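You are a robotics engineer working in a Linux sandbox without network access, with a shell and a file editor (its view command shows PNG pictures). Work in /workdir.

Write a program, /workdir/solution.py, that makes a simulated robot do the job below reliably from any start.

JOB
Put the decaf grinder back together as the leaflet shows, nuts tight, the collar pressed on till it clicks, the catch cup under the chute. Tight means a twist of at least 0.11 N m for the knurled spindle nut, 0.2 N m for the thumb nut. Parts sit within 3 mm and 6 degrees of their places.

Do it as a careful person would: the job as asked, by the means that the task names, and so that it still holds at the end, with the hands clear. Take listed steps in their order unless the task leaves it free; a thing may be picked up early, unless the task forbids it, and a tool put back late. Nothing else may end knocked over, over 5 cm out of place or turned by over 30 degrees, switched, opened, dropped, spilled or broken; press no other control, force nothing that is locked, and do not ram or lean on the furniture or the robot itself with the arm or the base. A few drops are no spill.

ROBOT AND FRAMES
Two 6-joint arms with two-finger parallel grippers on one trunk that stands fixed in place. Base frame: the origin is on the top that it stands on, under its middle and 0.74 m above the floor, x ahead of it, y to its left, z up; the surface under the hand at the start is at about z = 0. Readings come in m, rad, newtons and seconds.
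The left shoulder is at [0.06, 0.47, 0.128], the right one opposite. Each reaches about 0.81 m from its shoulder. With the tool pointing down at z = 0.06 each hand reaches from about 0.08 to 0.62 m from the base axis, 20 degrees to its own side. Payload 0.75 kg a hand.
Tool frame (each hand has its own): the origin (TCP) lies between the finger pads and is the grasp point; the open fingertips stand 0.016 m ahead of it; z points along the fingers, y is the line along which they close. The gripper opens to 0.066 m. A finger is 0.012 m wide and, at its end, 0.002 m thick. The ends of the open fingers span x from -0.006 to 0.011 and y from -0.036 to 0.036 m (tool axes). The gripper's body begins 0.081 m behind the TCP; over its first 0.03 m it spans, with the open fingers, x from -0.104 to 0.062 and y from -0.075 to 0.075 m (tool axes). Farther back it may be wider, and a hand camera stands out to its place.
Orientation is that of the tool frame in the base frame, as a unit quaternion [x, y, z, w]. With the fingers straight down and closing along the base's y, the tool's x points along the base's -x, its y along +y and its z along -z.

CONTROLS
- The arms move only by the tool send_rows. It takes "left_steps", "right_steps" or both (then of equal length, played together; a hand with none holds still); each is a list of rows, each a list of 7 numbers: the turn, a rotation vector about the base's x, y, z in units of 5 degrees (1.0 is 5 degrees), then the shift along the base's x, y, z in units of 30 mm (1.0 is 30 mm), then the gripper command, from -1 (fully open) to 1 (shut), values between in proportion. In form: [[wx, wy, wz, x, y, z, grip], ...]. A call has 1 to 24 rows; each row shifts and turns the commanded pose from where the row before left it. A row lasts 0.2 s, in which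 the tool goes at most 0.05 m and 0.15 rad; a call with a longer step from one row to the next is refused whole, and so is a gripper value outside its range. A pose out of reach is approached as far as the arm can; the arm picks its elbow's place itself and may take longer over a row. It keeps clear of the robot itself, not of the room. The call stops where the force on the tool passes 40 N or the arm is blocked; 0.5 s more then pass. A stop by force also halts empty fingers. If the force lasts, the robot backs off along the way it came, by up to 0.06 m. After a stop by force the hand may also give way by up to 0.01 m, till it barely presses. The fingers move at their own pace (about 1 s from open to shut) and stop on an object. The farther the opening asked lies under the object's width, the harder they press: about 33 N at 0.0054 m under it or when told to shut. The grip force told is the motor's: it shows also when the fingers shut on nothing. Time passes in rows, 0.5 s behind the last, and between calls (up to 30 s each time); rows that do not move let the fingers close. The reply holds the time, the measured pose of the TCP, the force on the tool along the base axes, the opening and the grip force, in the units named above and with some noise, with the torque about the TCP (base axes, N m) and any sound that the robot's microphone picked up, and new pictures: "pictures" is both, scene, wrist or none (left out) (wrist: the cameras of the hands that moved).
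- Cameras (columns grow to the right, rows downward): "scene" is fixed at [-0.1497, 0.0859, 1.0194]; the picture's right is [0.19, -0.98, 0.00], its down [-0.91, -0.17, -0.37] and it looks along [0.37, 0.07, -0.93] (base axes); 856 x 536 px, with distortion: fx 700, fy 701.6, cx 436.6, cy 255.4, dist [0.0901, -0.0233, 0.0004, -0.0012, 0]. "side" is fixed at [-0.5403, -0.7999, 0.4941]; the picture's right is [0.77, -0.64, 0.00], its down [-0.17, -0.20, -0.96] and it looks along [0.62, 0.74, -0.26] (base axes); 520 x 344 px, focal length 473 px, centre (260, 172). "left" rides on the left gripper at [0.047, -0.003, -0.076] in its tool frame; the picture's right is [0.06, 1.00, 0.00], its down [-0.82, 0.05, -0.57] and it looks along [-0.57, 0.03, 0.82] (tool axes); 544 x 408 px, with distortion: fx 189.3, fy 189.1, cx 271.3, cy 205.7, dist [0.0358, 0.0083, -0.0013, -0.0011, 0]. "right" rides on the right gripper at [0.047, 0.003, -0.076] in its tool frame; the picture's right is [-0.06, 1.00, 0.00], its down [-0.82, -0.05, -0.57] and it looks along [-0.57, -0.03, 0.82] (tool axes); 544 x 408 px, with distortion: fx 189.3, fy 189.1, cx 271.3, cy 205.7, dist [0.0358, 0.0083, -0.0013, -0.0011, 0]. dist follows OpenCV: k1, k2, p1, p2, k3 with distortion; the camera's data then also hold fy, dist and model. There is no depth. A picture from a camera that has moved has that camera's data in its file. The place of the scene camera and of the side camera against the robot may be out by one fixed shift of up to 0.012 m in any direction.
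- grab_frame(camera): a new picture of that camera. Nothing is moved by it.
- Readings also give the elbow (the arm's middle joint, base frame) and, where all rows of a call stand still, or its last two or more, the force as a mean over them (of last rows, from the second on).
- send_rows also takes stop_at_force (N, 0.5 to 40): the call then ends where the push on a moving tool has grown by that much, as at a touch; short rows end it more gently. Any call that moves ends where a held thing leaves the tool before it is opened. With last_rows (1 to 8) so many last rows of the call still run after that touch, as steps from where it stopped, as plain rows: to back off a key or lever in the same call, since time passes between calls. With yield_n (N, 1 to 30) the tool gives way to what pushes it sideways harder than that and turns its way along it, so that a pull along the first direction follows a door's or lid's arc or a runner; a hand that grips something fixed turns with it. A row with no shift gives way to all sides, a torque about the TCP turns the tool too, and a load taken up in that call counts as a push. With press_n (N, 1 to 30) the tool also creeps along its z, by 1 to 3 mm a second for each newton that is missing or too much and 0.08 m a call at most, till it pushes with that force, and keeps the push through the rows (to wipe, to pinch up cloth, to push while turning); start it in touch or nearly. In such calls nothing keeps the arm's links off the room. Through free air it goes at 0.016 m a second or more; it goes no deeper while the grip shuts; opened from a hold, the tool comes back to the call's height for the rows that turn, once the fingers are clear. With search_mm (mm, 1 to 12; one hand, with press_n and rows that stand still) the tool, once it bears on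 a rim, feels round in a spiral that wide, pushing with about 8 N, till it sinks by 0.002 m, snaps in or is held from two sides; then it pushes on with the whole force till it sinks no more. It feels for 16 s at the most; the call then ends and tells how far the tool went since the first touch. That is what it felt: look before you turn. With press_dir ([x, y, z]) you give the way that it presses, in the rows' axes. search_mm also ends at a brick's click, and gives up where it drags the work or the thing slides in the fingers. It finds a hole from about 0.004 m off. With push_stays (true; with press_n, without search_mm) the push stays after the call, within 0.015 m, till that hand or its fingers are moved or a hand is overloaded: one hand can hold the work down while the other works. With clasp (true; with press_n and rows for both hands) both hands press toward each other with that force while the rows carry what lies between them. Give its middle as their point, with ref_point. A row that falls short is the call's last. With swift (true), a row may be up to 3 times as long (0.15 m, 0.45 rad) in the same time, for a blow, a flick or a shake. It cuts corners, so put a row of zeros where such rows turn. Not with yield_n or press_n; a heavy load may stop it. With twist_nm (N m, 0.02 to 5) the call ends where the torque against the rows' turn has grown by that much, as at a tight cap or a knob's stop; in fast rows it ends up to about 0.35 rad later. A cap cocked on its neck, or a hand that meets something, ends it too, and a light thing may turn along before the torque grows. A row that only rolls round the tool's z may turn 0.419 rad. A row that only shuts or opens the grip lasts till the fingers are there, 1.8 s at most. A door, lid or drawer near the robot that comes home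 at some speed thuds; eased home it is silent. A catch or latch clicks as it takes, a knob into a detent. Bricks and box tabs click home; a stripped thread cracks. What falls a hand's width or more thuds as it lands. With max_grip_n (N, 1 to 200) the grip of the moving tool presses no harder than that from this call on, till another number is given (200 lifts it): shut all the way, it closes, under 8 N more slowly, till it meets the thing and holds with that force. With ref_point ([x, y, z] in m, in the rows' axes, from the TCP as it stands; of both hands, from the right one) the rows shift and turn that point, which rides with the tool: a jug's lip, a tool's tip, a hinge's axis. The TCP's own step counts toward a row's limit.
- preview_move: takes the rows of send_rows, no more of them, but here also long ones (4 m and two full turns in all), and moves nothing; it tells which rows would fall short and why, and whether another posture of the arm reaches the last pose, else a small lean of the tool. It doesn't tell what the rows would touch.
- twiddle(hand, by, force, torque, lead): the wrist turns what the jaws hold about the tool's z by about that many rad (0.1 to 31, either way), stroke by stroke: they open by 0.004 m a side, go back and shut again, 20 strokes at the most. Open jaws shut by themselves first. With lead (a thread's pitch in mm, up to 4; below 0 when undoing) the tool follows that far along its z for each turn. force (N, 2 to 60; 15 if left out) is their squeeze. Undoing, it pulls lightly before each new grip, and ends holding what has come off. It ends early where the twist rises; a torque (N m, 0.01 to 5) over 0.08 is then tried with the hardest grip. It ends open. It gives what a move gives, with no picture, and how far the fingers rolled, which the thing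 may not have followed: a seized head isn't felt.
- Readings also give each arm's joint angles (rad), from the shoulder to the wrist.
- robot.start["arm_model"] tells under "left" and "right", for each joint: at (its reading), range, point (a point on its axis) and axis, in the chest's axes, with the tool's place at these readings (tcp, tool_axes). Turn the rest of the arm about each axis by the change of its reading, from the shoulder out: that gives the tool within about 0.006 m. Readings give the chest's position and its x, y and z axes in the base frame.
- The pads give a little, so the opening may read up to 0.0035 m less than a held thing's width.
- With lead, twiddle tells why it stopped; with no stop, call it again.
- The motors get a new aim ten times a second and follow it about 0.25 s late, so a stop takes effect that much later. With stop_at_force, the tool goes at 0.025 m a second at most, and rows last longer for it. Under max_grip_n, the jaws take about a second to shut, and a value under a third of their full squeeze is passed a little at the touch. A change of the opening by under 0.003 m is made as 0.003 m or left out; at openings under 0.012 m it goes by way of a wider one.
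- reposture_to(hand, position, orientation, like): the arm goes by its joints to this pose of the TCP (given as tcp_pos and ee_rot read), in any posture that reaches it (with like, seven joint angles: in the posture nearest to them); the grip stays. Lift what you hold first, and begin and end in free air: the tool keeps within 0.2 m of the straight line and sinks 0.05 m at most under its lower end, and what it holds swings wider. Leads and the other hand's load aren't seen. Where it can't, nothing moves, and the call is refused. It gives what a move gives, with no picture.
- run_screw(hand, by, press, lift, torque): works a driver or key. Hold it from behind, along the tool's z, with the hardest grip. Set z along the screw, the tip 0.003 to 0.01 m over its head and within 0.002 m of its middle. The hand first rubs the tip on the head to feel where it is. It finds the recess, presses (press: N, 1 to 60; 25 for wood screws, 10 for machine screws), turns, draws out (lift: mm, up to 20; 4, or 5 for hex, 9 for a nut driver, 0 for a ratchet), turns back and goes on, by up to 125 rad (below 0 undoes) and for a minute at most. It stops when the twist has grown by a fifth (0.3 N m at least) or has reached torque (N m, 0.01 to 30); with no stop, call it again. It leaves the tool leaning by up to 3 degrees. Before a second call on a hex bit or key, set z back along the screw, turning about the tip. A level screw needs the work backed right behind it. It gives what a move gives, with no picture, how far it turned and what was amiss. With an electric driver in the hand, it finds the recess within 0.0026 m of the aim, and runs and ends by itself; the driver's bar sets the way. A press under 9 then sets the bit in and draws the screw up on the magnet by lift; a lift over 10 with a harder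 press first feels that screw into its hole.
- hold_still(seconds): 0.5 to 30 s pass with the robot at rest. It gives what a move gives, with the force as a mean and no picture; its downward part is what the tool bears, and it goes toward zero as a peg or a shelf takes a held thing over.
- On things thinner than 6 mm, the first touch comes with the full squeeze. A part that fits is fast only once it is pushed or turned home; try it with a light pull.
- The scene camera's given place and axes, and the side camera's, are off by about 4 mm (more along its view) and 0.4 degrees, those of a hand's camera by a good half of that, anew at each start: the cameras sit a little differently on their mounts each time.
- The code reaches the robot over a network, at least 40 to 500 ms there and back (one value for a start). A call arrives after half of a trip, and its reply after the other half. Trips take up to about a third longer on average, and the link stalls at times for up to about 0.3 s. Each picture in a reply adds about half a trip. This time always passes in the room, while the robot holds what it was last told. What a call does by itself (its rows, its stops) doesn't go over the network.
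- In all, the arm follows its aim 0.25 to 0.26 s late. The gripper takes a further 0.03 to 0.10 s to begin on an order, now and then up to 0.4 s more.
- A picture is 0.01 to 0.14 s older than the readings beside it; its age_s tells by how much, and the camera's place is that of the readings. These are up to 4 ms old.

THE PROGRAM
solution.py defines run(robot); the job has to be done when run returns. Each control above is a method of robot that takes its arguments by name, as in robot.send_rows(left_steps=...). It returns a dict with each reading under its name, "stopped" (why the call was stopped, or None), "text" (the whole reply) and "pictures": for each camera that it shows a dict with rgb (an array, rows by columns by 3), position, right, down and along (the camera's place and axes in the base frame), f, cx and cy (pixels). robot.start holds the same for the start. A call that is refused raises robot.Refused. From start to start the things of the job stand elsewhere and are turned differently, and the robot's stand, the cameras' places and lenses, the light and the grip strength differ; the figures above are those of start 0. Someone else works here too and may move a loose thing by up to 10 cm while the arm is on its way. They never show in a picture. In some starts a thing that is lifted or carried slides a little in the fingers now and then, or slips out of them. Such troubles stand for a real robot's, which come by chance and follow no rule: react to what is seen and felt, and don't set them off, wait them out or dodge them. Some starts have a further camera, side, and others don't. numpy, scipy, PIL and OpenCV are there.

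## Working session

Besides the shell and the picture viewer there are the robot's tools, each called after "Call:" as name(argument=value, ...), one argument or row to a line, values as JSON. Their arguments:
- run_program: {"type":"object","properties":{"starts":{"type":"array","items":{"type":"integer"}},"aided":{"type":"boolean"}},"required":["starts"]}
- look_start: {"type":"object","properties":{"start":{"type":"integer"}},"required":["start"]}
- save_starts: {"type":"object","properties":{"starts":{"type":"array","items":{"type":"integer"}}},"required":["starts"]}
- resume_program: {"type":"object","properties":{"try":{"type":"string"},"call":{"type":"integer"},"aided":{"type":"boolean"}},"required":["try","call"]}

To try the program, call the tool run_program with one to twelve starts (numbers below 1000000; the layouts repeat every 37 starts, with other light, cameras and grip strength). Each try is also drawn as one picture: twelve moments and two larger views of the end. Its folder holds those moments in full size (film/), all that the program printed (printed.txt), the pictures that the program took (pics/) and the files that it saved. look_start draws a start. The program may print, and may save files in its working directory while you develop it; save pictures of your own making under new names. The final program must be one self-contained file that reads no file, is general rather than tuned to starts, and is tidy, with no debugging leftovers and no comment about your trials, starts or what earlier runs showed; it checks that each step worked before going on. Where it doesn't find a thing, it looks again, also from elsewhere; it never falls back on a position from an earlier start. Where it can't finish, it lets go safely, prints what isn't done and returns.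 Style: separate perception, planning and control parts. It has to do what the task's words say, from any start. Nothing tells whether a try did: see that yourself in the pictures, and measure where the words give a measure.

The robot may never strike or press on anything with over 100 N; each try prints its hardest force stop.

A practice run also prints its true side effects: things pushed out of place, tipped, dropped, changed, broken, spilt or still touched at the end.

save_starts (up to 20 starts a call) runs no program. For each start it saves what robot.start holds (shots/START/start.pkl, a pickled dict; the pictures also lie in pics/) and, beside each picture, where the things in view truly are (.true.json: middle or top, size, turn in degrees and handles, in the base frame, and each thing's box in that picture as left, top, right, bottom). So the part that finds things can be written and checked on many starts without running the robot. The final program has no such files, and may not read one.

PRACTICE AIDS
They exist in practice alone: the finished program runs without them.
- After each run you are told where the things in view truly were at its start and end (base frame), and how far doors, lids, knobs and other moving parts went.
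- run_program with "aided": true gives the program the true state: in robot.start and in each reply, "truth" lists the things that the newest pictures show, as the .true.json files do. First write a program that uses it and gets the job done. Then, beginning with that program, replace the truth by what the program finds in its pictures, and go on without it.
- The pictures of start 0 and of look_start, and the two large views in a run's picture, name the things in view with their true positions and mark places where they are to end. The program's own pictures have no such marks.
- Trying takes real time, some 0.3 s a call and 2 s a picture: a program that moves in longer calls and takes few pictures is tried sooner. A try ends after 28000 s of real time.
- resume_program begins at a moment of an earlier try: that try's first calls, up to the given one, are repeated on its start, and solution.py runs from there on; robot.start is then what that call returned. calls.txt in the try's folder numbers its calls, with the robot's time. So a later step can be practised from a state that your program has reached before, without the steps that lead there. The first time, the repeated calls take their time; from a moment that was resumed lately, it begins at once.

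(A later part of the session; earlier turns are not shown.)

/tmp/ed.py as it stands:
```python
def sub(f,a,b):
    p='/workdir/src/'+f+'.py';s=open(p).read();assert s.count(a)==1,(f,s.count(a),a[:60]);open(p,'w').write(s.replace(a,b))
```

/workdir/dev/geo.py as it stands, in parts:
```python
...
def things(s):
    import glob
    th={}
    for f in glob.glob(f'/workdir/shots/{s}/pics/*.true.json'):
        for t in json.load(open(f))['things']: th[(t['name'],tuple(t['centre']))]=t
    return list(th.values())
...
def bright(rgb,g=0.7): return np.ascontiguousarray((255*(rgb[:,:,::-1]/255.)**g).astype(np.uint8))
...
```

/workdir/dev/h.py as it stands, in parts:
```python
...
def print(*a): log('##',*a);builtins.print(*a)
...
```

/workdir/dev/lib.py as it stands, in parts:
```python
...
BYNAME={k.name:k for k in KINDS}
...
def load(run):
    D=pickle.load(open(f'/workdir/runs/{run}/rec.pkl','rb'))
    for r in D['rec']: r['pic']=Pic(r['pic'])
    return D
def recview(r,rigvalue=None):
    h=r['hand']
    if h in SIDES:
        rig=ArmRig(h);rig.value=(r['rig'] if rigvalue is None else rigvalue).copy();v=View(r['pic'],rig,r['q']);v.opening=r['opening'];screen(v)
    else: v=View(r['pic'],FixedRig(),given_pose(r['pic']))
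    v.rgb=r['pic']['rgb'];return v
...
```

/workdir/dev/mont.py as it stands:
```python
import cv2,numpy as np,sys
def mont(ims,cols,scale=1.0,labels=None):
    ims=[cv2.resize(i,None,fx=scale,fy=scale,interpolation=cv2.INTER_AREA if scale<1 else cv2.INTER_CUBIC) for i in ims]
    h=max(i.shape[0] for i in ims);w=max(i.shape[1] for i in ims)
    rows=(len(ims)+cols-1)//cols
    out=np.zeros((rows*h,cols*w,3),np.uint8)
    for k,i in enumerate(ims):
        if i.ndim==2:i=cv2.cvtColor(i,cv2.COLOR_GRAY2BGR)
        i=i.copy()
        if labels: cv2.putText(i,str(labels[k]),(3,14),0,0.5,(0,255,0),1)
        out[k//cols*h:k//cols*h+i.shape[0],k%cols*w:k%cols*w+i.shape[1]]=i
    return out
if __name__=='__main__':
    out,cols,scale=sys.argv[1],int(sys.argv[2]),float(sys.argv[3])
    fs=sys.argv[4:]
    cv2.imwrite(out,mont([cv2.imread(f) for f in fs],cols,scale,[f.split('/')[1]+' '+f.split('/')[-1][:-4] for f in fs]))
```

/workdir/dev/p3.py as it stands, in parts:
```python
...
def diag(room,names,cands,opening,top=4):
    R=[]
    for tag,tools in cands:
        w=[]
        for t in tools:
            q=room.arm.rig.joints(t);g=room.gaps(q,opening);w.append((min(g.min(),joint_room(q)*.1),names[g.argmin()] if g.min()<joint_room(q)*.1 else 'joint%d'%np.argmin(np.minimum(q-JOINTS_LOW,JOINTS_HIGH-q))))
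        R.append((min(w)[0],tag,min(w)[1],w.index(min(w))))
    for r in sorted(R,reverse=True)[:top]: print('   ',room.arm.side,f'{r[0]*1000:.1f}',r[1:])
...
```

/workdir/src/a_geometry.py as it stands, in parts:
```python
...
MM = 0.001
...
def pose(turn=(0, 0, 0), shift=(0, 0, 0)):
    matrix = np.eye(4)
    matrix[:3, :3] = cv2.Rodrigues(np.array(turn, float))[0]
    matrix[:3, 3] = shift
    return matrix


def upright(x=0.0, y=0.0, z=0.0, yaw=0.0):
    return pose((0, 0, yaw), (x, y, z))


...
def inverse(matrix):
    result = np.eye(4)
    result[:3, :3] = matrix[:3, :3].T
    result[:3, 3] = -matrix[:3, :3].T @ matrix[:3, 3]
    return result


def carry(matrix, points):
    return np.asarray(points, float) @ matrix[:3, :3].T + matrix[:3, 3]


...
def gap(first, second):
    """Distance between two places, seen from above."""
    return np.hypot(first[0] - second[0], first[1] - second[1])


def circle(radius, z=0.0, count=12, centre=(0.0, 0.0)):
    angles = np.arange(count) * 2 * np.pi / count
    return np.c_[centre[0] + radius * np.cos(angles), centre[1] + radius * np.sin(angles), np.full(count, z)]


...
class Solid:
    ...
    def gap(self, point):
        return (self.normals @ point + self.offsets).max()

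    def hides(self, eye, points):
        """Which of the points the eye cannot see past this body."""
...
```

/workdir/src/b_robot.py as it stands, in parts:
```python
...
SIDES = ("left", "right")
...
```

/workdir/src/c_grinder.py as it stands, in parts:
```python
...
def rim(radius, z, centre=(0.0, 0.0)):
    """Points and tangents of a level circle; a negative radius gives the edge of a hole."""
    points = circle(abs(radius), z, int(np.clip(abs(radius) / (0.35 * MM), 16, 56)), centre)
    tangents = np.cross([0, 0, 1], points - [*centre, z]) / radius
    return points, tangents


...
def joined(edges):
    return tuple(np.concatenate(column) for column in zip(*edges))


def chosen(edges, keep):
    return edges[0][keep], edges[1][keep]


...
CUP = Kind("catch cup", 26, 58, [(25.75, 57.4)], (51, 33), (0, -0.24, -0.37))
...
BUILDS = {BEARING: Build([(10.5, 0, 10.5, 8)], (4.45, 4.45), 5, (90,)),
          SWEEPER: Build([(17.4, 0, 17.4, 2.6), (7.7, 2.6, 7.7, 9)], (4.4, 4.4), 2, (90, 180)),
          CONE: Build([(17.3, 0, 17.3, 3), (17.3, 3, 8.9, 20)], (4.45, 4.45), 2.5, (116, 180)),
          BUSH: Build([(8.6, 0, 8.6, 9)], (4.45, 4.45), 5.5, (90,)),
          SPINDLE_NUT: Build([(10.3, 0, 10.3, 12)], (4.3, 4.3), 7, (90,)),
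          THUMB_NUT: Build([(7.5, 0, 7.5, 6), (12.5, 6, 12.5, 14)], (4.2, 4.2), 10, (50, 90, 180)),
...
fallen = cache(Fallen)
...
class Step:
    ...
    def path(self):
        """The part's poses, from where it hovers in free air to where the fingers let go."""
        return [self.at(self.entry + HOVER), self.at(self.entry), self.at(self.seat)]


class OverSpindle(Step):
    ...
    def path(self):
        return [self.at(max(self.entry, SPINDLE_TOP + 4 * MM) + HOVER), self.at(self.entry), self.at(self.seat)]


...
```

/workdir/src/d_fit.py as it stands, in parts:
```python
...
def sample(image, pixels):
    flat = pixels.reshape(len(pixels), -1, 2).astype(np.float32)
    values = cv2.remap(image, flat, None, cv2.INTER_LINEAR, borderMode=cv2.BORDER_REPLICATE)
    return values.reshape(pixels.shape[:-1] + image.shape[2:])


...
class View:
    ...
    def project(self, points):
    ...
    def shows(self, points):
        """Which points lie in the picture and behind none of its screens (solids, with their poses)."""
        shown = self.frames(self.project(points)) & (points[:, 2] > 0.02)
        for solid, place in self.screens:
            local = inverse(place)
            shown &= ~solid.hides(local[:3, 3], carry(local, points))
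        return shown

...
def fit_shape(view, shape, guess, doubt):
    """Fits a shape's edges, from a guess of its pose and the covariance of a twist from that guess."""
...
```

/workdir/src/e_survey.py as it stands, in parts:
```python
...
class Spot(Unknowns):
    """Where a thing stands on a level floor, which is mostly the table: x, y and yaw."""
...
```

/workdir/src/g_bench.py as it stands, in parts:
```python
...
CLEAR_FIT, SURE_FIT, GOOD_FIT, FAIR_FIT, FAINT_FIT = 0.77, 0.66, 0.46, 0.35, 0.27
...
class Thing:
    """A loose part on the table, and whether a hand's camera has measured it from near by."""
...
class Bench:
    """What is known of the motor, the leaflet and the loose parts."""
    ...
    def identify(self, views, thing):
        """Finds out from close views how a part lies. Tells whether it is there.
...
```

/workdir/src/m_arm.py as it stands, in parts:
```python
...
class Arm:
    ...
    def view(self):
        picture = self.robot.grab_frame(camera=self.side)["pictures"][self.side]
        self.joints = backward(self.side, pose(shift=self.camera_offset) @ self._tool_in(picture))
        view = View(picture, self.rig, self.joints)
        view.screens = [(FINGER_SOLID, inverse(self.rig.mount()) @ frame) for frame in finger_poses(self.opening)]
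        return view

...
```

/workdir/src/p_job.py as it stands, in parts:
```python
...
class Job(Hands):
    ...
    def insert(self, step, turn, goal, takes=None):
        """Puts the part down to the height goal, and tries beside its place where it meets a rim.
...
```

View /workdir/runs/042_start34/film.png

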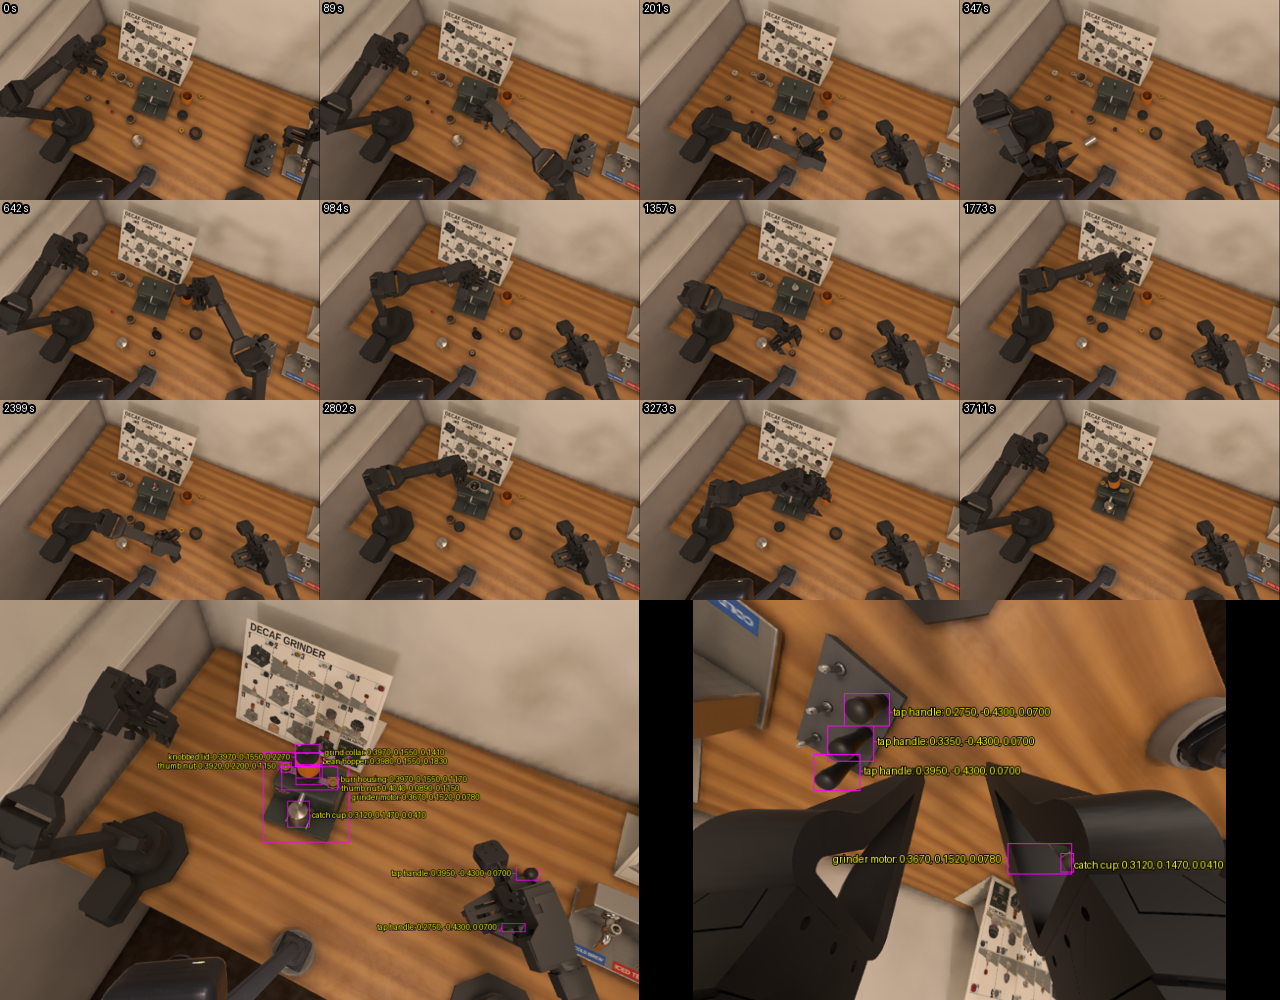

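```bash
cd /workdir; export OMP_NUM_THREADS=1 OPENBLAS_NUM_THREADS=1; grep -h "SLIP " runs/0[23]*/log.txt | python3 -c "
import sys,re
for l in sys.stdin:
    try:
        for t in eval(l.split('SLIP',1)[1]): print(t['name'],t['centre'],t['tilt'],end=' | ')
        print()
    except Exception as e: print(l[:80])
" | sort | head -50; cat > dev/f2.py <<'EOF'
from lib import *
ims=[]
for run,name,call in (('042_start67','catch cup',540),('042_start34','catch cup',288),('042_start67','knobbed lid',549),('042_start67','cone burr',609)):
    D=load(run)
    for r in D['rec']:
        if r.get('lead') and r['lead'][0]==name and r['lead'][3]==call:
            v=recview(r);t=r['truth'][name][0];c=carry(inverse(v.camera),t['centre']);u=v.project(c[None])[0] if hasattr(v,'project') else None
            u=np.array(u).ravel()[:2].astype(int);im=np.pad(bright(v.rgb,.7),((100,100),(100,100),(0,0)))[u[1]+100-70:u[1]+170,u[0]+30:u[0]+170];ims.append(cv2.resize(im,None,fx=2.3,fy=2.3,interpolation=cv2.INTER_CUBIC))
print(len(ims));cv2.imwrite('/tmp/m.png',np.vstack([np.hstack(ims[i:i+3]) for i in range(0,12,3)]))
EOF
sed -n 1,75p src/d_fit.py
```

```text
bean hopper [0.226, -0.005, 0.038] 0 | 
bean hopper [0.298, -0.102, 0.029] 90 | 
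catch cup [0.02, 0.323, 0.026] 90 | 
cone burr [0.18, 0.282, 0.01] 0 | 
cone burr [0.293, 0.355, 0.01] 0 | 
knobbed lid [0.196, -0.045, 0.042] 0 | 
knobbed lid [0.351, -0.1, 0.043] 0 | 
knobbed lid [0.374, -0.01, 0.014] 0 | 
knobbed lid [0.477, -0.076, 0.044] 0 | 
ring burr [0.156, 0.091, 0.014] 0 | 
ring burr [0.205, 0.072, 0.02] 17 | 
ring burr [0.412, -0.233, 0.014] 0 | 
sweeper [0.34, 0.125, 0.105] 180 | 
thumb nut [0.333, 0.244, 0.007] 0 | thumb nut [0.398, -0.209, 0.007] 0 | 
thumb nut [0.371, 0.285, 0.115] 0 | thumb nut [0.121, 0.021, 0.033] 0 | 
thumb nut [0.372, 0.412, 0.007] 180 | thumb nut [0.151, -0.131, 0.007] 0 | 
thumb nut [0.518, -0.218, 0.007] 0 | thumb nut [0.423, 0.163, 0.115] 0 | 
thumb nut [0.523, -0.217, 0.007] 0 | thumb nut [0.423, 0.163, 0.115] 0 | 


# ======================================================================================================================
# Perception: pictures, and models fitted to their edges
# ======================================================================================================================

def sample(image, pixels):
    flat = pixels.reshape(len(pixels), -1, 2).astype(np.float32)
    values = cv2.remap(image, flat, None, cv2.INTER_LINEAR, borderMode=cv2.BORDER_REPLICATE)
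    return values.reshape(pixels.shape[:-1] + image.shape[2:])


def grain_of(image):
    """The direction of the edge at each pixel, as a vector at the doubled angle; it is short where the edge is faint."""
    right, down = (cv2.Sobel(image, cv2.CV_32F, k, 1 - k, scale=1 / 8) for k in (1, 0))
    xx, yy, xy = (np.einsum("ijk,ijk->ij", *pair) for pair in ((right, right), (down, down), (right, down)))
    strength = np.sqrt(xx + yy) + 1e-3
    return np.dstack([xx - yy, 2 * xy]) / (strength * (strength + 14))[..., None]


def given_pose(picture):
    axes = np.array([picture["right"], picture["down"], picture["along"]], float).T
    return pose(turn_of(axes), picture["position"])


class View:
    """One picture. Points are given in the camera's frame: right, down and along."""

    def __init__(self, picture, rig, posture):
        self.rig, self.posture = rig, posture
        self.image = cv2.GaussianBlur(np.asarray(picture["rgb"], np.float32), (0, 0), 0.6)
        self.focal = np.array([picture["f"], picture.get("fy", picture["f"])])
        self.centre = np.array([picture["cx"], picture["cy"]])
        self.distortion = picture.get("dist", (0.0,) * 5)
        self.size = np.array(self.image.shape[1::-1])
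        self.screens = []
        self._grain = {}

    @property
    def camera(self):
        return self.rig.camera(self.posture)[0]

    def project(self, points):
        depth = np.maximum(points[..., 2], 1e-3)
        x, y = np.clip(points[..., 0] / depth, -3, 3), np.clip(points[..., 1] / depth, -3, 3)
        k1, k2, p1, p2, k3 = self.distortion
        square = x * x + y * y
        radial = 1 + square * (k1 + square * (k2 + square * k3))
        return self.centre + self.focal * np.stack([x * radial + 2 * p1 * x * y + p2 * (square + 2 * x * x),
                                                    y * radial + p1 * (square + 2 * y * y) + 2 * p2 * x * y], axis=-1)

    def frames(self, pixels, border=4):
        return ((pixels > border) & (pixels < self.size - 1 - border)).all(axis=-1)

    def shows(self, points):
        """Which points lie in the picture and behind none of its screens (solids, with their poses)."""
        shown = self.frames(self.project(points)) & (points[:, 2] > 0.02)
        for solid, place in self.screens:
            local = inverse(place)
            shown &= ~solid.hides(local[:3, 3], carry(local, points))
        return shown

    def grain(self, blur):
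        if not self._grain:
            self._grain[0] = grain_of(self.image)
        if blur not in self._grain:
            self._grain[blur] = cv2.GaussianBlur(self._grain[0], (0, 0), blur)
        return self._grain[blur]

    def nearest_edges(self, pixels, normals, reach):
        """The offset along each normal to the strongest edge near by, and a weight for it."""
        steps = np.arange(-reach - 1, reach + 1.01, 0.25)
        lines = pixels[:, None] + steps[None, :, None] * normals[:, None]
        along = normals[:, None, ::-1] * [-0.7, 0.7]
        profile = sum(sample(self.image, lines + k * along) for k in (-1, 0, 1)) / 3
```

```bash
cd /workdir; sed -n 76,180p src/d_fit.py; cat src/f_overhead.py
```

```text
        contrast, steps = np.linalg.norm(profile[:, 6:] - profile[:, :-6], axis=2), steps[3:-3]
        peaks = np.zeros_like(contrast)
        peaks[:, 1:-1] = (contrast[:, 1:-1] >= contrast[:, 2:]) & (contrast[:, 1:-1] > contrast[:, :-2])
        best = (contrast * peaks * np.exp(-0.5 * (steps / reach) ** 2)).argmax(axis=1).clip(1, len(steps) - 2)
        rows = np.arange(len(best))
        before, top, after = (contrast[rows, best + k] for k in (-1, 0, 1))
        offsets = steps[best] + 0.25 * np.clip(0.5 * (before - after) / np.minimum(before - 2 * top + after, -1e-6), -1, 1)
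        return offsets, np.clip((top - 4) / 14, 0, 1) * peaks[rows, best]


class Outline:
    """The visible edge points of a shape at a pose in a view, and how a twist of the shape moves their pixels."""

    def __init__(self, view, shape, place):
        points, tangents = shape.edges(inverse(place)[:3, 3])
        shown = view.shows(carry(place, points))
        self.share = shown.mean()
        self.points, tangents = points[shown], tangents[shown]
        self.pixels = view.project(carry(place, self.points))
        slopes = np.stack([view.project(carry(place, self.points + 1e-5 * axis)) - self.pixels for axis in np.eye(3)], 2) / 1e-5
        along = np.einsum("nij,nj->ni", slopes, tangents)
        self.normals = along[:, ::-1] * [-1, 1] / np.linalg.norm(along, axis=1, keepdims=True)
        self.motion = np.concatenate([np.cross(self.points[:, None], slopes), slopes], axis=2)
        self.outward_motion = np.einsum("ni,nij->nj", self.normals, self.motion)

    def support(self, view, twists, blur):
        """How well the picture's edges run along the outline after each of the twists."""
        pixels = self.pixels + (twists @ self.motion.reshape(-1, 6).T).reshape(len(twists), -1, 2)
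        doubled = np.c_[self.normals[:, 0] ** 2 - self.normals[:, 1] ** 2, 2 * self.normals.prod(axis=1)]
        return sample(view.grain(blur), pixels).reshape(len(twists), -1) @ doubled.ravel() / len(doubled)


@dataclass
class Fit:
    """A shape's pose in the camera's frame, with what the edges alone tell about twists from there."""
    place: np.ndarray
    quality: float = 0.0
    share: float = 0.0
    count: int = 0
    information: np.ndarray = None
    pull: np.ndarray = None

    def measurement(self, jitter):
        """The twist that the edges tell, and its information once the covariance jitter is allowed for."""
        kept = np.linalg.inv(np.eye(6) + self.information @ jitter)
        information = kept @ self.information
        return np.linalg.solve(information + np.eye(6), kept @ self.pull), information


def rough_fit(view, shape, guess, root):
    """Searches, on ever finer grids, those directions of doubt that move the outline by more than a pixel."""
    place, span = guess, None
    while True:
        outline = Outline(view, shape, place)
        if len(outline.points) < 12:
            return place
        if span is None:
            _, sizes, ways = np.linalg.svd(outline.outward_motion @ root / np.sqrt(len(outline.points)), full_matrices=False)
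            span, ways = 3.2 * sizes, ways @ root.T / np.maximum(sizes, 1e-6)[:, None]
        step = 0.7
        while np.prod(2 * np.floor(span / step) + 1) > 6000:
            step *= 1.1
        grid = np.array(list(product(*[np.arange(-count, count + 1) * step for count in np.floor(span / step)])))
        place = place @ twisted(grid[outline.support(view, grid @ ways, round(0.8 * step, 1)).argmax()] @ ways)
        if step < 0.9:
            return place
        span = np.minimum(span, 1.8 * step)


def fit_shape(view, shape, guess, doubt):
    """Fits a shape's edges, from a guess of its pose and the covariance of a twist from that guess."""
    place = rough_fit(view, shape, guess, np.linalg.cholesky(doubt))
    prior = np.zeros((7, 7))
    prior[:6, :6], prior[6, 6] = np.linalg.inv(doubt), 0.15 ** -2
    swell = 0.0
    for reach in (3.0, 2.0, 1.5, 1.5):
        outline = Outline(view, shape, place)
        if len(outline.points) < 12:
            return Fit(guess)
        offsets, trust = view.nearest_edges(outline.pixels, outline.normals, reach)
        slopes = np.c_[outline.outward_motion, np.ones(len(offsets))]
        so_far, step = np.r_[twist_between(guess, place), 0.0], np.r_[np.zeros(6), swell]
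        for _ in range(4):
            misses = offsets - slopes @ step
            weights = trust / (1 + (4 * misses / reach) ** 2) / (0.2 * reach) ** 2
            normal = slopes.T @ (slopes * weights[:, None])
            step = np.linalg.solve(normal + prior, slopes.T @ (weights * offsets) - prior @ so_far)
        place, swell = place @ twisted(step[:6]), step[6]
    misses = offsets - slopes @ step
    pull = slopes.T @ (weights * misses) - prior[6] * swell
    shared = normal[:6, 6] / (normal[6, 6] + prior[6, 6])
    return Fit(place, np.mean(trust * (np.abs(misses) < 0.7)), outline.share, len(offsets),
               normal[:6, :6] - np.outer(shared, normal[6, :6]), pull[:6] - shared * pull[6])


def refit(view, shape, fit):
    """Searches more widely round a fit, which may have caught the wrong edges."""
    from_middle = adjoint(upright(z=0.05))
    doubt = from_middle @ np.diag(np.square([0.015] * 3 + [0.002] * 3)) @ from_middle.T
    while (wider := fit_shape(view, shape, fit.place, doubt)).quality > fit.quality + 0.04:
        fit = wider
    return fit


# ======================================================================================================================
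# Perception: the whole bench from above
# ======================================================================================================================

class Overhead:
    """Many views laid together: level slices through the room, as they would look from straight above.

    A tint is the logarithm of green, of red over green and of green over blue, each less that of the bench's wood.
    """
    CELL, LOW, PATCHES, PATCH = 0.002, np.array([-0.02, -0.5]), (68, 110), 6
    TINT_SPREAD, GLARE = np.array([0.45, 0.12, 0.2]), np.array([0.7, -0.27, -0.35])

    def __init__(self, views, solids):
        self.views, self.solids, self._slices = views, solids, {}
        middles = (np.moveaxis(np.indices(self.PATCHES), 0, -1).reshape(-1, 2) + 0.5) * self.PATCH - 0.5
        self.middles = self.place_of(middles)
        self.woods = []
        for view in views:
            pixels, weights = self._sight(view, 0.0)
            self.woods.append(np.median(sample(view.image, pixels[weights >= 0.05 * weights.max()]), axis=0))

    def place_of(self, cell):
        return self.LOW + self.CELL * np.asarray(cell)

    def _sight(self, view, height):
        """Where a view has the middle of each patch, and a weight that grows with how sharply it is seen."""
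        camera, points = view.camera, np.c_[self.middles, np.full(len(self.middles), height)]
        local = carry(inverse(camera), points)
        shown = view.shows(local)
        for solid in self.solids:
            shown[shown] = ~solid.hides(camera[:3, 3], points[shown])
        sharpness = view.focal[0] * MM * (camera[2, 3] - height) / np.linalg.norm(local, axis=1) / np.maximum(local[:, 2], 0.02)
        shown = cv2.erode(shown.reshape(self.PATCHES).astype(np.uint8), np.ones((3, 3)))
        return view.project(local).reshape(*self.PATCHES, 2), shown * sharpness.reshape(self.PATCHES) ** 3

    def slice(self, height):
        """The tints and the grain of edges at a height, and which cells are seen at all."""
        level = round(height / 0.004)
        if level not in self._slices:
            sums, total = 0.0, 1e-9
            for view, wood in zip(self.views, self.woods):
                pixels, weights = (cv2.resize(each.astype(np.float32), None, fx=self.PATCH, fy=self.PATCH)
                                   for each in self._sight(view, level * 0.004))
                image = sample(view.image, pixels)
                sums = sums + weights[..., None] * np.dstack([(image + 8) / (wood + 8), grain_of(image)])
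                total = total + weights
            seen, means = total > 0.002, sums / total[..., None]
            tints = np.log(np.where(seen[..., None], means[..., :3], 1)) @ np.float32([[0, 1, 0], [1, -1, 1], [0, 0, -1]])
            self._slices[level] = tints, means[..., 3:], seen
        return self._slices[level]

    def _offsets(self, reach):
        count = int(reach / self.CELL) + 3
        return np.mgrid[-count:count + 1, -count:count + 1] * self.CELL

    def _likeness(self, tints, tint):
        return np.exp(-0.5 * np.square((tints - tint) / self.TINT_SPREAD).sum(axis=-1)).astype(np.float32)

    def peaks(self, scores, count):
        """The best few scores that lie apart, each with its place."""
        cells = np.argwhere((scores == cv2.dilate(scores, np.ones((15, 15)))) & (scores > 0.02))
        return sorted(((scores[tuple(cell)], self.place_of(cell)) for cell in cells), key=lambda peak: -peak[0])[:count]

    def standing(self, kind):
        """For each cell, how much it looks like the place of an upright part of this kind."""
        edges = 0.0
        for radius, height in kind.rims:
            x, y = self._offsets(abs(radius))
            square = x * x + y * y + 1e-12
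            ring = np.clip(1 - np.abs(np.sqrt(square) - abs(radius)) / self.CELL, 0, 1) / square
            grain = self.slice(height)[1] / np.float32((ring * square).sum())
            edges += weighed(grain[..., 0], ring * (y * y - x * x)) + weighed(grain[..., 1], ring * 2 * x * y)
        outer, top = kind.rims[0]
        hole = max(0.0, -kind.rims[:2, 0].min())
        distance = np.hypot(*self._offsets(outer))
        face = np.clip(0.5 + (distance - hole) / self.CELL, 0, 1) * np.clip(0.5 + (outer - distance) / self.CELL, 0, 1)
        tints, glaring = weighed(self.slice(top)[0], face / face.sum()), 0.6 * np.array(kind.tint) + 0.4 * self.GLARE
        colour = np.maximum(self._likeness(tints, kind.tint), 0.7 * self._likeness(tints, glaring))
        return edges / len(kind.rims) * (0.2 + 0.8 * colour)

    def tinted(self, part, floor):
        """For each cell, how much a spot of a part's size stands out from the floor round it in that part's colour."""
        size = (part.radius + part.height / 2) / 2
        tints, _, seen = self.slice(floor + size)
        spot, ground = (cv2.GaussianBlur(tints, (0, 0), share * size / self.CELL) for share in (0.5, 2.5))
        wanted, contrast = (part.tint - ground) / self.TINT_SPREAD, (spot - ground) / self.TINT_SPREAD
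        strength = np.linalg.norm(wanted, axis=2)
        along = (wanted * contrast).sum(axis=2) / strength
        return (seen * (1.5 * along - 0.5 * np.linalg.norm(contrast, axis=2)) / np.maximum(strength, 1.5)).astype(np.float32)

    def housing_yaw(self, place):
        reach, radius, height = HOUSING.ear
        yaws = np.arange(0, np.pi, 0.02)
        along = np.outer([-1, 1], np.linspace(0.6 * reach, reach + 0.7 * radius, 9)).ravel()
        cells = (place + along[None, :, None] * np.c_[np.cos(yaws), np.sin(yaws)][:, None] - self.LOW) / self.CELL
        metal = cv2.GaussianBlur(self._likeness(self.slice(height)[0], HOUSING.tint), (0, 0), 3)
        return yaws[sample(metal, cells[..., ::-1]).sum(axis=1).argmax()]

    def motor_places(self):
        green = self._likeness(self.slice(Motor.body[1, 2] / 2)[0] * [0.6, 2.5, 1], np.multiply(Motor.tint, [0.6, 2.5, 1]))
        return [place for _, place in self.peaks(cv2.GaussianBlur(green, (0, 0), 0.06 / self.CELL), 2)]

    def leaflet(self):
        """The leaflet's pose, found by the foot of its face, where paper meets wood; None if that does not show."""
        tints, _, seen = self.slice(0.0)
        paper = (self._likeness(tints, Leaflet.tint) - self._likeness(tints, 0.0)) * seen
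        x, y = self._offsets(0.75 * Leaflet.width)
        found = []
        for yaw in -np.pi / 2 + np.arange(-0.6, 0.61, 0.03):
            along, behind = np.abs(x * np.cos(yaw) + y * np.sin(yaw)), y * np.cos(yaw) - x * np.sin(yaw)
            band = (np.abs(behind) < 0.012) & (along < 0.7 * Leaflet.width)
            margin = band & (behind > 0) & (along < Leaflet.width / 2)
            pattern = margin / margin.sum() - (band & ~margin) / (band & ~margin).sum()
            found += [(score, upright(*place, yaw=yaw)) for score, place in self.peaks(weighed(paper, pattern), 1)]
        score, place = max(found, key=lambda pair: pair[0], default=(0.0, None))
        self.last = score
        return place if score > 0.6 else None

    def clutter(self, height=0.13):
        """Solids for the walls beyond the bench's far and left edges, and for all that covers much of its wood."""
        tints, _, seen = self.slice(0.0)
        wood = seen & (self._likeness(tints * [0.5, 1, 1], 0.0) > 0.3)
        far, left = (np.flatnonzero(wood.sum(axis) > 0.15 * seen.sum(axis) + 10).max() for axis in (1, 0))
        x, y = self.place_of((far, left))
        solids = [Solid(corners((x, -1, 0), (x + 1, 1, 1))), Solid(corners((-1, y, 0), (1, y + 1, 1)))]
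        covered = cv2.morphologyEx((seen & ~wood)[:far - 8, :left - 8].astype(np.uint8), cv2.MORPH_OPEN, np.ones((9, 9)))
        for contour in cv2.findContours(covered, cv2.RETR_EXTERNAL, cv2.CHAIN_APPROX_SIMPLE)[0]:
            if cv2.contourArea(contour) * self.CELL ** 2 > 0.004:
                outline = self.place_of(cv2.boxPoints(cv2.minAreaRect(contour))[:, ::-1])
                solids.append(Solid([[*corner, z] for corner in outline for z in (0, height)]))
        return solids


def weighed(image, pattern):
    return cv2.filter2D(image, -1, pattern.astype(np.float32), borderType=cv2.BORDER_CONSTANT)
```

```bash
cd /workdir; export OMP_NUM_THREADS=1 OPENBLAS_NUM_THREADS=1; cat > dev/f2.py <<'EOF'
from lib import *
ims=[]
for run,name,call in (('042_start67','catch cup',540),('042_start34','catch cup',288),('042_start67','knobbed lid',549),('042_start67','cone burr',609)):
    D=load(run)
    for r in D['rec']:
        if r.get('lead') and r['lead'][0]==name and r['lead'][3]==call:
            v=recview(r);t=r['truth'][name][0];c=carry(inverse(v.camera),t['centre']);u=v.project(c[None])[0].astype(int)
            im=np.pad(bright(v.rgb,.7),((100,100),(100,100),(0,0)))[u[1]+30:u[1]+170,u[0]+30:u[0]+170];ims.append(cv2.resize(im,None,fx=2,fy=2,interpolation=cv2.INTER_CUBIC))
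print(len(ims));cv2.imwrite('/tmp/m.png',np.vstack([np.hstack(ims[i:i+6]) for i in range(0,12,6)])[...,::-1])
EOF
python3 dev/f2.py
```

```text
12
```

View /tmp/m.png

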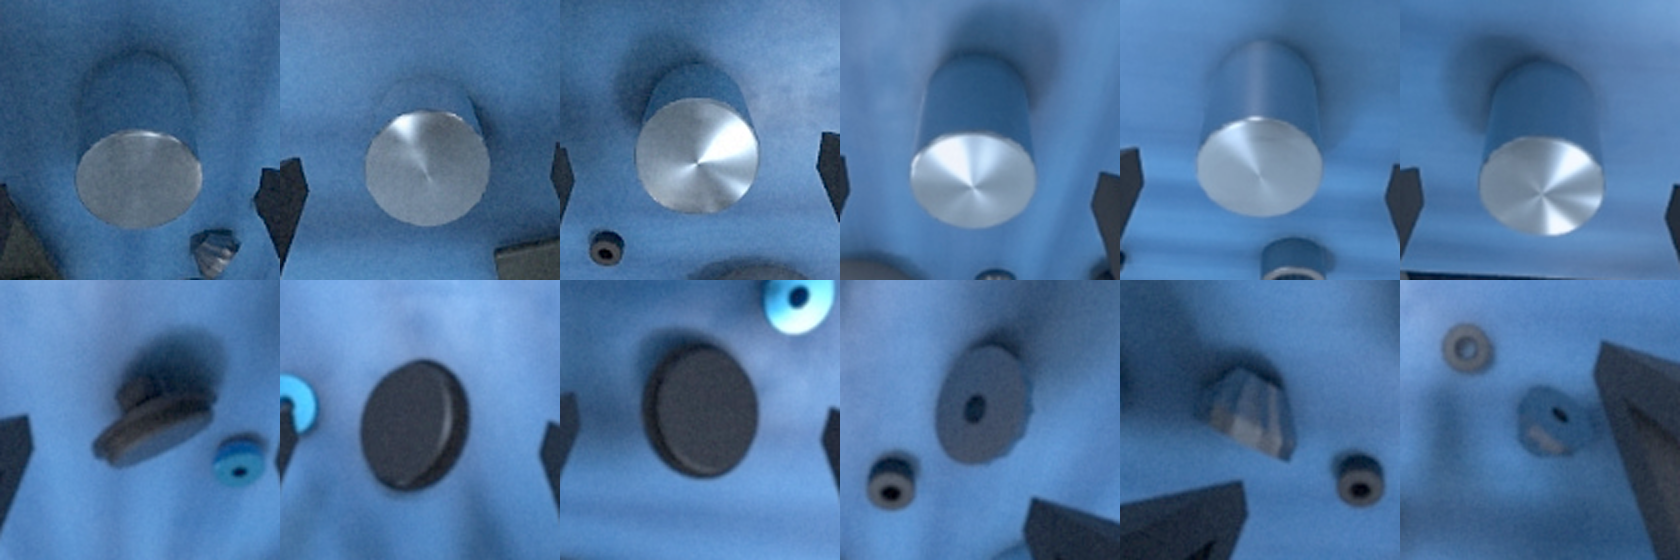

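```bash
cd /workdir; export OMP_NUM_THREADS=1 OPENBLAS_NUM_THREADS=1; cat > dev/f3.py <<'EOF'
from lib import *
from collections import defaultdict
name=sys.argv[1]
for run in sys.argv[2:]:
    D=load(run);G=defaultdict(list)
    for r in D['rec']:
        if r.get('lead') and r['lead'][0]==name: G[r['lead'][3]].append(r)
    n=0
    for call,rs in G.items():
        t=min(rs[-1]['truth'][name],key=lambda t:gap(t['centre'],rs[0]['lead'][1]))
        if gap(t['centre'],rs[0]['lead'][1])>.025 or n>2: continue
        n+=1
        b=Bench();part=BYNAME[name];vs=[recview(r) for r in rs]
        for v in vs: v.rig.spread=v.rig.spread*.05
        ok=b.identify(vs,Thing(part,Spot(*rs[0]['lead'][1],floor=rs[0]['lead'][2])));seen={}
        for e,q,f,sp in b.last: seen.setdefault(round(np.degrees(f.angle)),f'{e:.0f}/{q:.2f}')
        print(run,call,'true',t['tilt'],'age',call-t['call'],seen,flush=True)
EOF
grep -l "examine catch cup" runs/*/log.txt; (python3 dev/f3.py "catch cup" 037_start32 038_start30 039_start31 > /tmp/o1 &  python3 dev/f3.py "catch cup" 042_start34 042_start67 > /tmp/o2; wait); cat /tmp/o1 /tmp/o2; sed -n 1,133p src/e_survey.py
```

```text
runs/037_start32/log.txt
runs/039_start31/log.txt
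runs/042_start34/log.txt
runs/042_start67/log.txt
037_start32 58 true 90 age 0 {90: '185/0.69', 180: '-15/0.31', 0: '-55/0.26'}
037_start32 155 true 0 age 0 {0: '98/0.51', 180: '68/0.52', 90: '-42/0.25'}
039_start31 85 true 90 age 0 {90: '182/0.70', 180: '-55/0.21', 0: '-113/0.16'}
039_start31 213 true 0 age 0 {0: '187/0.66', 180: '136/0.69', 90: '-36/0.23'}
042_start34 288 true 179 age 112 {0: '168/0.63', 180: '119/0.65', 90: '-11/0.32'}
042_start34 455 true 179 age 279 {0: '177/0.65', 180: '116/0.64', 90: '-24/0.30'}
042_start34 884 true 179 age 708 {0: '171/0.64', 180: '116/0.64', 90: '-28/0.27'}
042_start67 275 true 180 age 103 {0: '160/0.61', 180: '132/0.69', 90: '-39/0.25'}
042_start67 540 true 180 age 0 {0: '161/0.61', 180: '138/0.70', 90: '-42/0.22'}
042_start67 667 true 180 age 0 {0: '156/0.60', 180: '129/0.68', 90: '-8/0.31'}


# ======================================================================================================================
# Perception: where the hands, cameras and things truly are
# ======================================================================================================================

class Unknowns:
    """Some numbers that the survey estimates, with a first guess and its standard deviations."""

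    def __init__(self, guess, spread):
        self.guess, self.spread = np.array(guess, float), np.array(spread, float)
        self.value = self.guess.copy()


class ArmRig(Unknowns):
    """How an arm differs from its readings: joint offsets, a twist of its foot, and a twist of its camera."""

    def __init__(self, side):
        super().__init__(np.zeros(18), [0.015, 0.012, 0.015, 0.04, 0.04, 0.04, 0.006, 0.006, 0.001, 0.005, 0.005, 0.005,
                                        0.004, 0.004, 0.004, 0.0025, 0.0025, 0.0025])
        self.side = side

    def _foot(self):
        return pose(shift=SHOULDER[self.side]) @ twisted(self.value[6:12]) @ pose(shift=-SHOULDER[self.side])

    def mount(self):
        return camera_mount(self.side) @ twisted(self.value[12:])

    def tool(self, joints):
        """The true tool pose at these readings."""
        return self._foot() @ forward(self.side, joints + self.value[:6])

    def joints(self, tool):
        """The readings at which the tool truly has this pose."""
        return backward(self.side, inverse(self._foot()) @ tool) - self.value[:6]

    def camera(self, joints):
        """The true camera pose, and the twist in its own axes that each unknown gives it."""
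        tool, twists = joint_twists(self.side, joints + self.value[:6])
        mount = self.mount()
        from_foot = adjoint(inverse(tool @ mount) @ pose(shift=SHOULDER[self.side]))
        return self._foot() @ tool @ mount, np.c_[adjoint(inverse(mount)) @ twists, from_foot, np.eye(6)]


class FixedRig(Unknowns):
    """How a fixed camera differs from its given pose."""

    def __init__(self):
        super().__init__(np.zeros(6), [0.008] * 3 + [0.008] * 3)

    def camera(self, given):
        return given @ twisted(self.value), np.eye(6)


class Spot(Unknowns):
    """Where a thing stands on a level floor, which is mostly the table: x, y and yaw."""

    def __init__(self, x, y, yaw=0.0, spread=0.012, yaw_spread=0.06, floor=0.0):
        super().__init__([x, y, yaw], [spread, spread, yaw_spread])
        self.floor = floor

    def pose(self):
        return upright(*self.value[:2], self.floor, self.value[2])

    def slopes(self):
        slopes = np.zeros((6, 3))
        slopes[3:5, :2], slopes[2, 2] = self.pose()[:2, :2].T, 1.0
        return slopes


class Survey:
    """Robust least squares over everything that the cameras have measured."""
    JITTER = np.diag(np.square([0.0012] * 3 + [0.0002, 0.0002, 0.0004]))

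    def __init__(self):
        self.sightings = []
        self.columns, self.covariance = {}, np.zeros((0, 0))

    def _enrol(self, unknowns):
        if unknowns not in self.columns:
            start = len(self.covariance)
            self.columns[unknowns] = slice(start, start + len(unknowns.value))
            self.covariance = np.pad(self.covariance, (0, len(unknowns.value)))
            self.covariance[start:, start:] = np.diag(unknowns.spread ** 2)

    def _expect(self, rig, posture, spot):
        """The pose of a spot (or, for None, of the tool) in a camera's frame, and its slopes to all unknowns."""
        slopes = np.zeros((6, len(self.covariance)))
        if spot is None:
            place, camera_slopes = inverse(rig.mount()), np.eye(6, 18, 12)
        else:
            camera, camera_slopes = rig.camera(posture)
            place = inverse(camera) @ spot.pose()
            slopes[:, self.columns[spot]] = spot.slopes()
        slopes[:, self.columns[rig]] = -adjoint(inverse(place)) @ camera_slopes
        return place, slopes

    def _jitter(self, place):
        into_shape = adjoint(inverse(place))
        return into_shape @ self.JITTER @ into_shape.T

    def measure(self, view, shape, spot):
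        """Fits a shape where the survey expects it."""
        for unknowns in (view.rig, spot):
            if unknowns is not None:
                self._enrol(unknowns)
        place, slopes = self._expect(view.rig, view.posture, spot)
        return fit_shape(view, shape, place, slopes @ self.covariance @ slopes.T + self._jitter(place))

    def add(self, view, spot, fit):
        seen, information = fit.measurement(self._jitter(fit.place))
        self.sightings.append((view.rig, view.posture, spot, fit.place, information, seen))
        self.solve()

    def solve(self):
        used = {unknowns for sighting in self.sightings for unknowns in (sighting[0], sighting[2])}
        self.columns, self.covariance = {}, np.zeros((0, 0))
        for unknowns in [item for sighting in self.sightings for item in (sighting[0], sighting[2]) if item in used - {None}]:
            self._enrol(unknowns)
        prior = 1 / np.diag(self.covariance)
        for turn in range(4):
            normal = np.diag(prior)
            pull = prior * np.concatenate([unknowns.guess - unknowns.value for unknowns in self.columns])
            for age, (rig, posture, spot, measured, information, seen) in enumerate(self.sightings[::-1]):
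                place, slopes = self._expect(rig, posture, spot)
                miss = seen - twist_between(measured, place)
                weight = 1.0 if age == turn == 0 else 1 / (1 + miss @ information @ miss / 25)
                normal += weight * slopes.T @ information @ slopes
                pull += weight * slopes.T @ information @ miss
            self.covariance = np.linalg.inv(normal)
            step = self.covariance @ pull
            for unknowns, columns in self.columns.items():
                unknowns.value += step[columns]
```

```bash
cd /workdir; export OMP_NUM_THREADS=1 OPENBLAS_NUM_THREADS=1; cat > dev/f2.py <<'EOF'
from lib import *
ims=[]
for run,name,call in (('037_start32','catch cup',155),('039_start31','catch cup',213),('042_start67','catch cup',540),('042_start34','catch cup',288)):
    D=load(run)
    for r in D['rec']:
        if r.get('lead') and r['lead'][0]==name and r['lead'][3]==call:
            v=recview(r);t=r['truth'][name][0];c=carry(inverse(v.camera),t['centre']);u=v.project(c[None])[0].astype(int)
            im=np.pad(bright(v.rgb,.7),((100,100),(100,100),(0,0)))[u[1]+40:u[1]+180,u[0]+30:u[0]+170];ims.append(cv2.resize(im,None,fx=1.8,fy=1.8,interpolation=cv2.INTER_CUBIC))
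    while len(ims)%3: ims.append(ims[-1]*0)
print(len(ims));cv2.imwrite('/tmp/m.png',np.vstack([np.hstack(ims[i:i+6]) for i in range(0,12,6)]))
EOF
python3 dev/f2.py
```

```text
12
```

View /tmp/m.png

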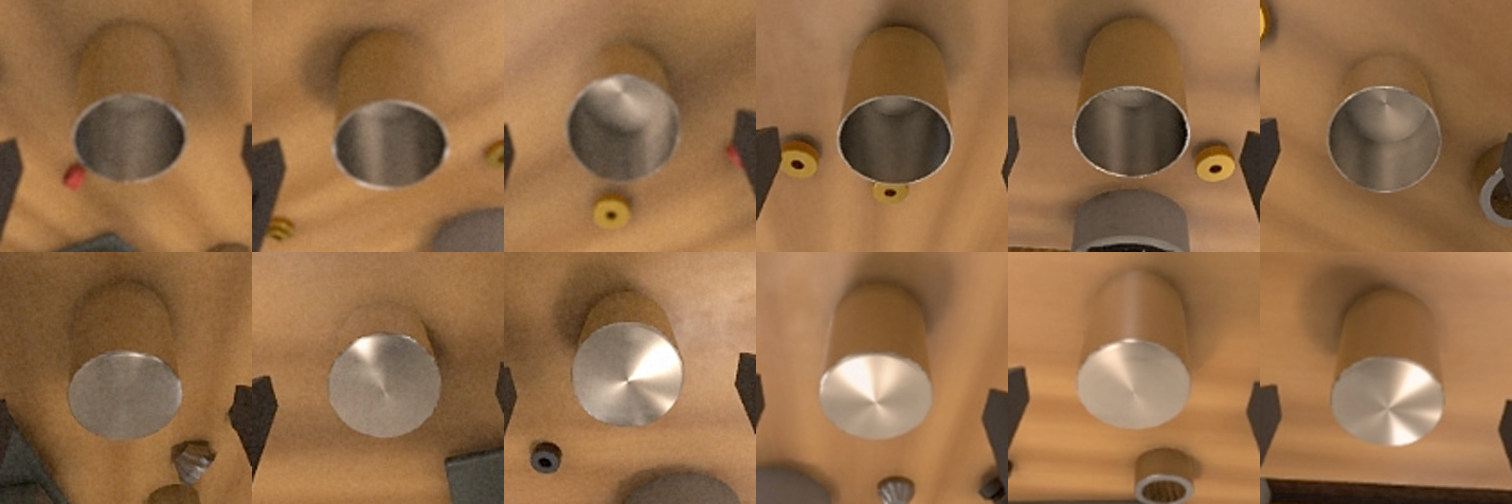

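```bash
cd /workdir; export OMP_NUM_THREADS=1 OPENBLAS_NUM_THREADS=1; cat > dev/f4.py <<'EOF'
from lib import *
import os
out={0:[],180:[]}
for run in sorted(os.listdir('/workdir/runs')):
    if run[:3] not in('035','031','042','039','037'): continue
    D=load(run);n=0
    for r in D['rec']:
        if r['hand'] in SIDES and r['tag'].startswith(('sight','examine')) and 'catch cup' in r['truth'] and r['held'] is None:
            t=r['truth']['catch cup'][0]
            if 10<t['tilt']<170 or t['centre'][2]>.035 or r['call']-t['call']>0 and run[:3]!='042':continue
            v=recview(r);P=inverse(v.camera)@upright(*t['centre'][:2]);c=carry(P,[0,0,.058])
            if np.linalg.norm(c)>.2 or not v.shows(carry(P,circle(.025,.058))).all(): continue
            f=fit_shape(v,CUP,P,np.diag(np.square([.002,.002,.01,.004,.004,.001])))
            if f.quality<.5: continue
            a,b=(sample(v.image,v.project(carry(f.place,circle(s*CUP.radius,CUP.height,24)))[None])[0,:,1] for s in(.75,1.5))
            out[0 if t['tilt']<90 else 180].append(np.quantile(a,.25)/np.median(b));n+=1
            if n>5 and run[:3]!='042':break
for k,x in out.items(): print(k,len(x),np.quantile(x,[0,.05,.25,.5,.75,.95,1]))
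EOF
python3 dev/f4.py
```

```text
0 55 [0.21 0.25 0.36 0.57 0.82 1.26 1.29]
180 98 [0.85 0.94 1.08 1.14 1.26 1.44 1.95]
```

```bash
cd /workdir; export OMP_NUM_THREADS=1 OPENBLAS_NUM_THREADS=1; sed -i 's/out\[0 if t\[.tilt.\]<90 else 180\].append(np.quantile(a,.25)\/np.median(b))/e=inverse(f.place)[:3,3];out[0 if t["tilt"]<90 else 180].append((np.degrees(np.arctan2(np.hypot(*e[:2]),e[2]-.058)),np.quantile(a,.2)\/np.median(b)))/; s/^for k,x in out.*/for k,x in out.items():\n    x=np.array(x)\n    for lo,hi in((0,15),(15,25),(25,35),(35,90)):\n        y=x[(x[:,0]>lo)\&(x[:,0]<=hi),1];print(k,lo,len(y),np.quantile(y,[0,.1,.5,.9,1]) if len(y) else "")/' dev/f4.py; python3 dev/f4.py
```

```text
0 0 30 [0.45 0.48 0.73 1.18 1.26]
0 15 4 [0.7  0.7  0.74 0.78 0.78]
0 25 2 [0.55 0.57 0.63 0.7  0.71]
0 35 19 [0.2  0.22 0.29 0.38 0.44]
180 0 2 [1.09 1.09 1.1  1.12 1.12]
180 15 11 [0.9  0.91 0.97 1.1  1.11]
180 25 18 [0.8  0.84 0.9  1.11 1.15]
180 35 67 [0.99 1.06 1.18 1.34 1.86]
```

```bash
cd /workdir; export OMP_NUM_THREADS=1 OPENBLAS_NUM_THREADS=1; cat > /tmp/e2.py <<'EOF'
import sys; sys.path.insert(0,'/tmp')
from ed import sub
sub('c_grinder','''        edges = chosen(edges, ~np.any([core.hides(eye, edges[0]) for core in self.cores], axis=0))
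        if self.part is CUP and eye[2] > CUP.height:
            bore = BUILDS[CUP].bores[1] * MM
            floor = rim(-bore, 2 * MM)
            at_mouth = eye + (floor[0] - eye) * (eye[2] - CUP.height) / (eye[2] - 2 * MM)
            edges = joined([edges, chosen(floor, np.hypot(*at_mouth[:, :2].T) < bore - 2 * MM)])
        points, tangents = edges
''','''        points, tangents = chosen(edges, ~np.any([core.hides(eye, edges[0]) for core in self.cores], axis=0))
''')
sub('g_bench','''CLEAR_FIT, SURE_FIT, GOOD_FIT, FAIR_FIT, FAINT_FIT = 0.77, 0.66, 0.46, 0.35, 0.27
''','''CLEAR_FIT, SURE_FIT, GOOD_FIT, LIKELY_FIT, FAIR_FIT, FAINT_FIT = 0.77, 0.66, 0.46, 0.4, 0.35, 0.27


def shows_hollow(view, kind, place):
    """Whether a view shows a shaded wall inside the top of a standing part."""
    rings = np.array([circle(share * kind.radius, kind.height, 24) for share in (0.75, 1.5)])
    inside, around = sample(view.image, view.project(carry(inverse(view.camera) @ place, rings)))[..., 1]
    return np.quantile(inside, 0.2) < 0.72 * np.median(around)
''')
sub('g_bench','''        self.things, self.missed, self.clutter = [], [], []
''','''        self.things, self.missed, self.false_leads, self.clutter = [], [], [], []
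''')
sub('g_bench','''                leads.append((score / (1 + (distance / 0.2) ** 2), Spot(*place, floor=floor)))
''','''                letdowns = sum(gap(place, other) < 0.02 for other in self.false_leads)
                leads.append((score * 0.6 ** letdowns / (1 + (distance / 0.2) ** 2), Spot(*place, floor=floor)))
''')
sub('g_bench','''        if quality > GOOD_FIT:
            self.things.append(Thing(form if form.angle else part, found, measured=form.angle > 0))
        return quality > GOOD_FIT
''','''        if quality < LIKELY_FIT:
            self.false_leads.append(spot.value)
            return False
        if part is CUP and form.period is None:
            form = part if any(shows_hollow(view, part, found.pose()) for view in views) else fallen(part, np.pi)
        self.things.append(Thing(form if form.angle else part, found, measured=form.angle > 0))
        return True
''')
EOF
python3 /tmp/e2.py; sed -i "s/,seen,flush=True)/,seen,ok and b.things[-1].kind.angle,flush=True)/" dev/f3.py; (python3 dev/f3.py "catch cup" 037_start32 039_start31 > /tmp/o1 &  python3 dev/f3.py "catch cup" 042_start34 042_start67 > /tmp/o2; wait); cat /tmp/o1 /tmp/o2; grep -h "examine" runs/03[789]*/log.txt runs/04[012]*/log.txt | grep False | awk '{for(i=1;i<=NF;i++) if($i=="views"){print $(i+2)}}' | cut -d/ -f2 | sort -n | tail -30 | tr '\n' ' '
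```

```text
037_start32 58 true 90 age 0 {90: '185/0.69', 180: '-15/0.31', 0: '-52/0.26'} 1.5707963267948966
037_start32 155 true 0 age 0 {0: '106/0.54', 180: '68/0.52', 90: '-42/0.25'} 0.0
039_start31 85 true 90 age 0 {90: '182/0.70', 180: '-55/0.21', 0: '-100/0.17'} 1.5707963267948966
039_start31 213 true 0 age 0 {0: '179/0.67', 180: '136/0.69', 90: '-36/0.23'} 0.0
042_start34 288 true 179 age 112 {0: '179/0.67', 180: '119/0.65', 90: '-11/0.32'} 3.141592653589793
042_start34 455 true 179 age 279 {0: '187/0.68', 180: '116/0.64', 90: '-24/0.30'} 3.141592653589793
042_start34 884 true 179 age 708 {0: '182/0.67', 180: '116/0.64', 90: '-28/0.27'} 3.141592653589793
042_start67 275 true 180 age 103 {0: '178/0.67', 180: '132/0.69', 90: '-39/0.25'} 3.141592653589793
042_start67 540 true 180 age 0 {0: '179/0.67', 180: '138/0.70', 90: '-42/0.22'} 3.141592653589793
042_start67 667 true 180 age 0 {0: '173/0.66', 180: '129/0.68', 90: '-8/0.31'} 3.141592653589793
0.26 0.26 0.27 0.28 0.28 0.28 0.29 0.29 0.29 0.29 0.31 0.31 0.31 0.32 0.32 0.32 0.33 0.34 0.35 0.37 0.41 0.41 0.41 0.42 0.43 0.43 0.44 0.44 0.45 0.45 
```

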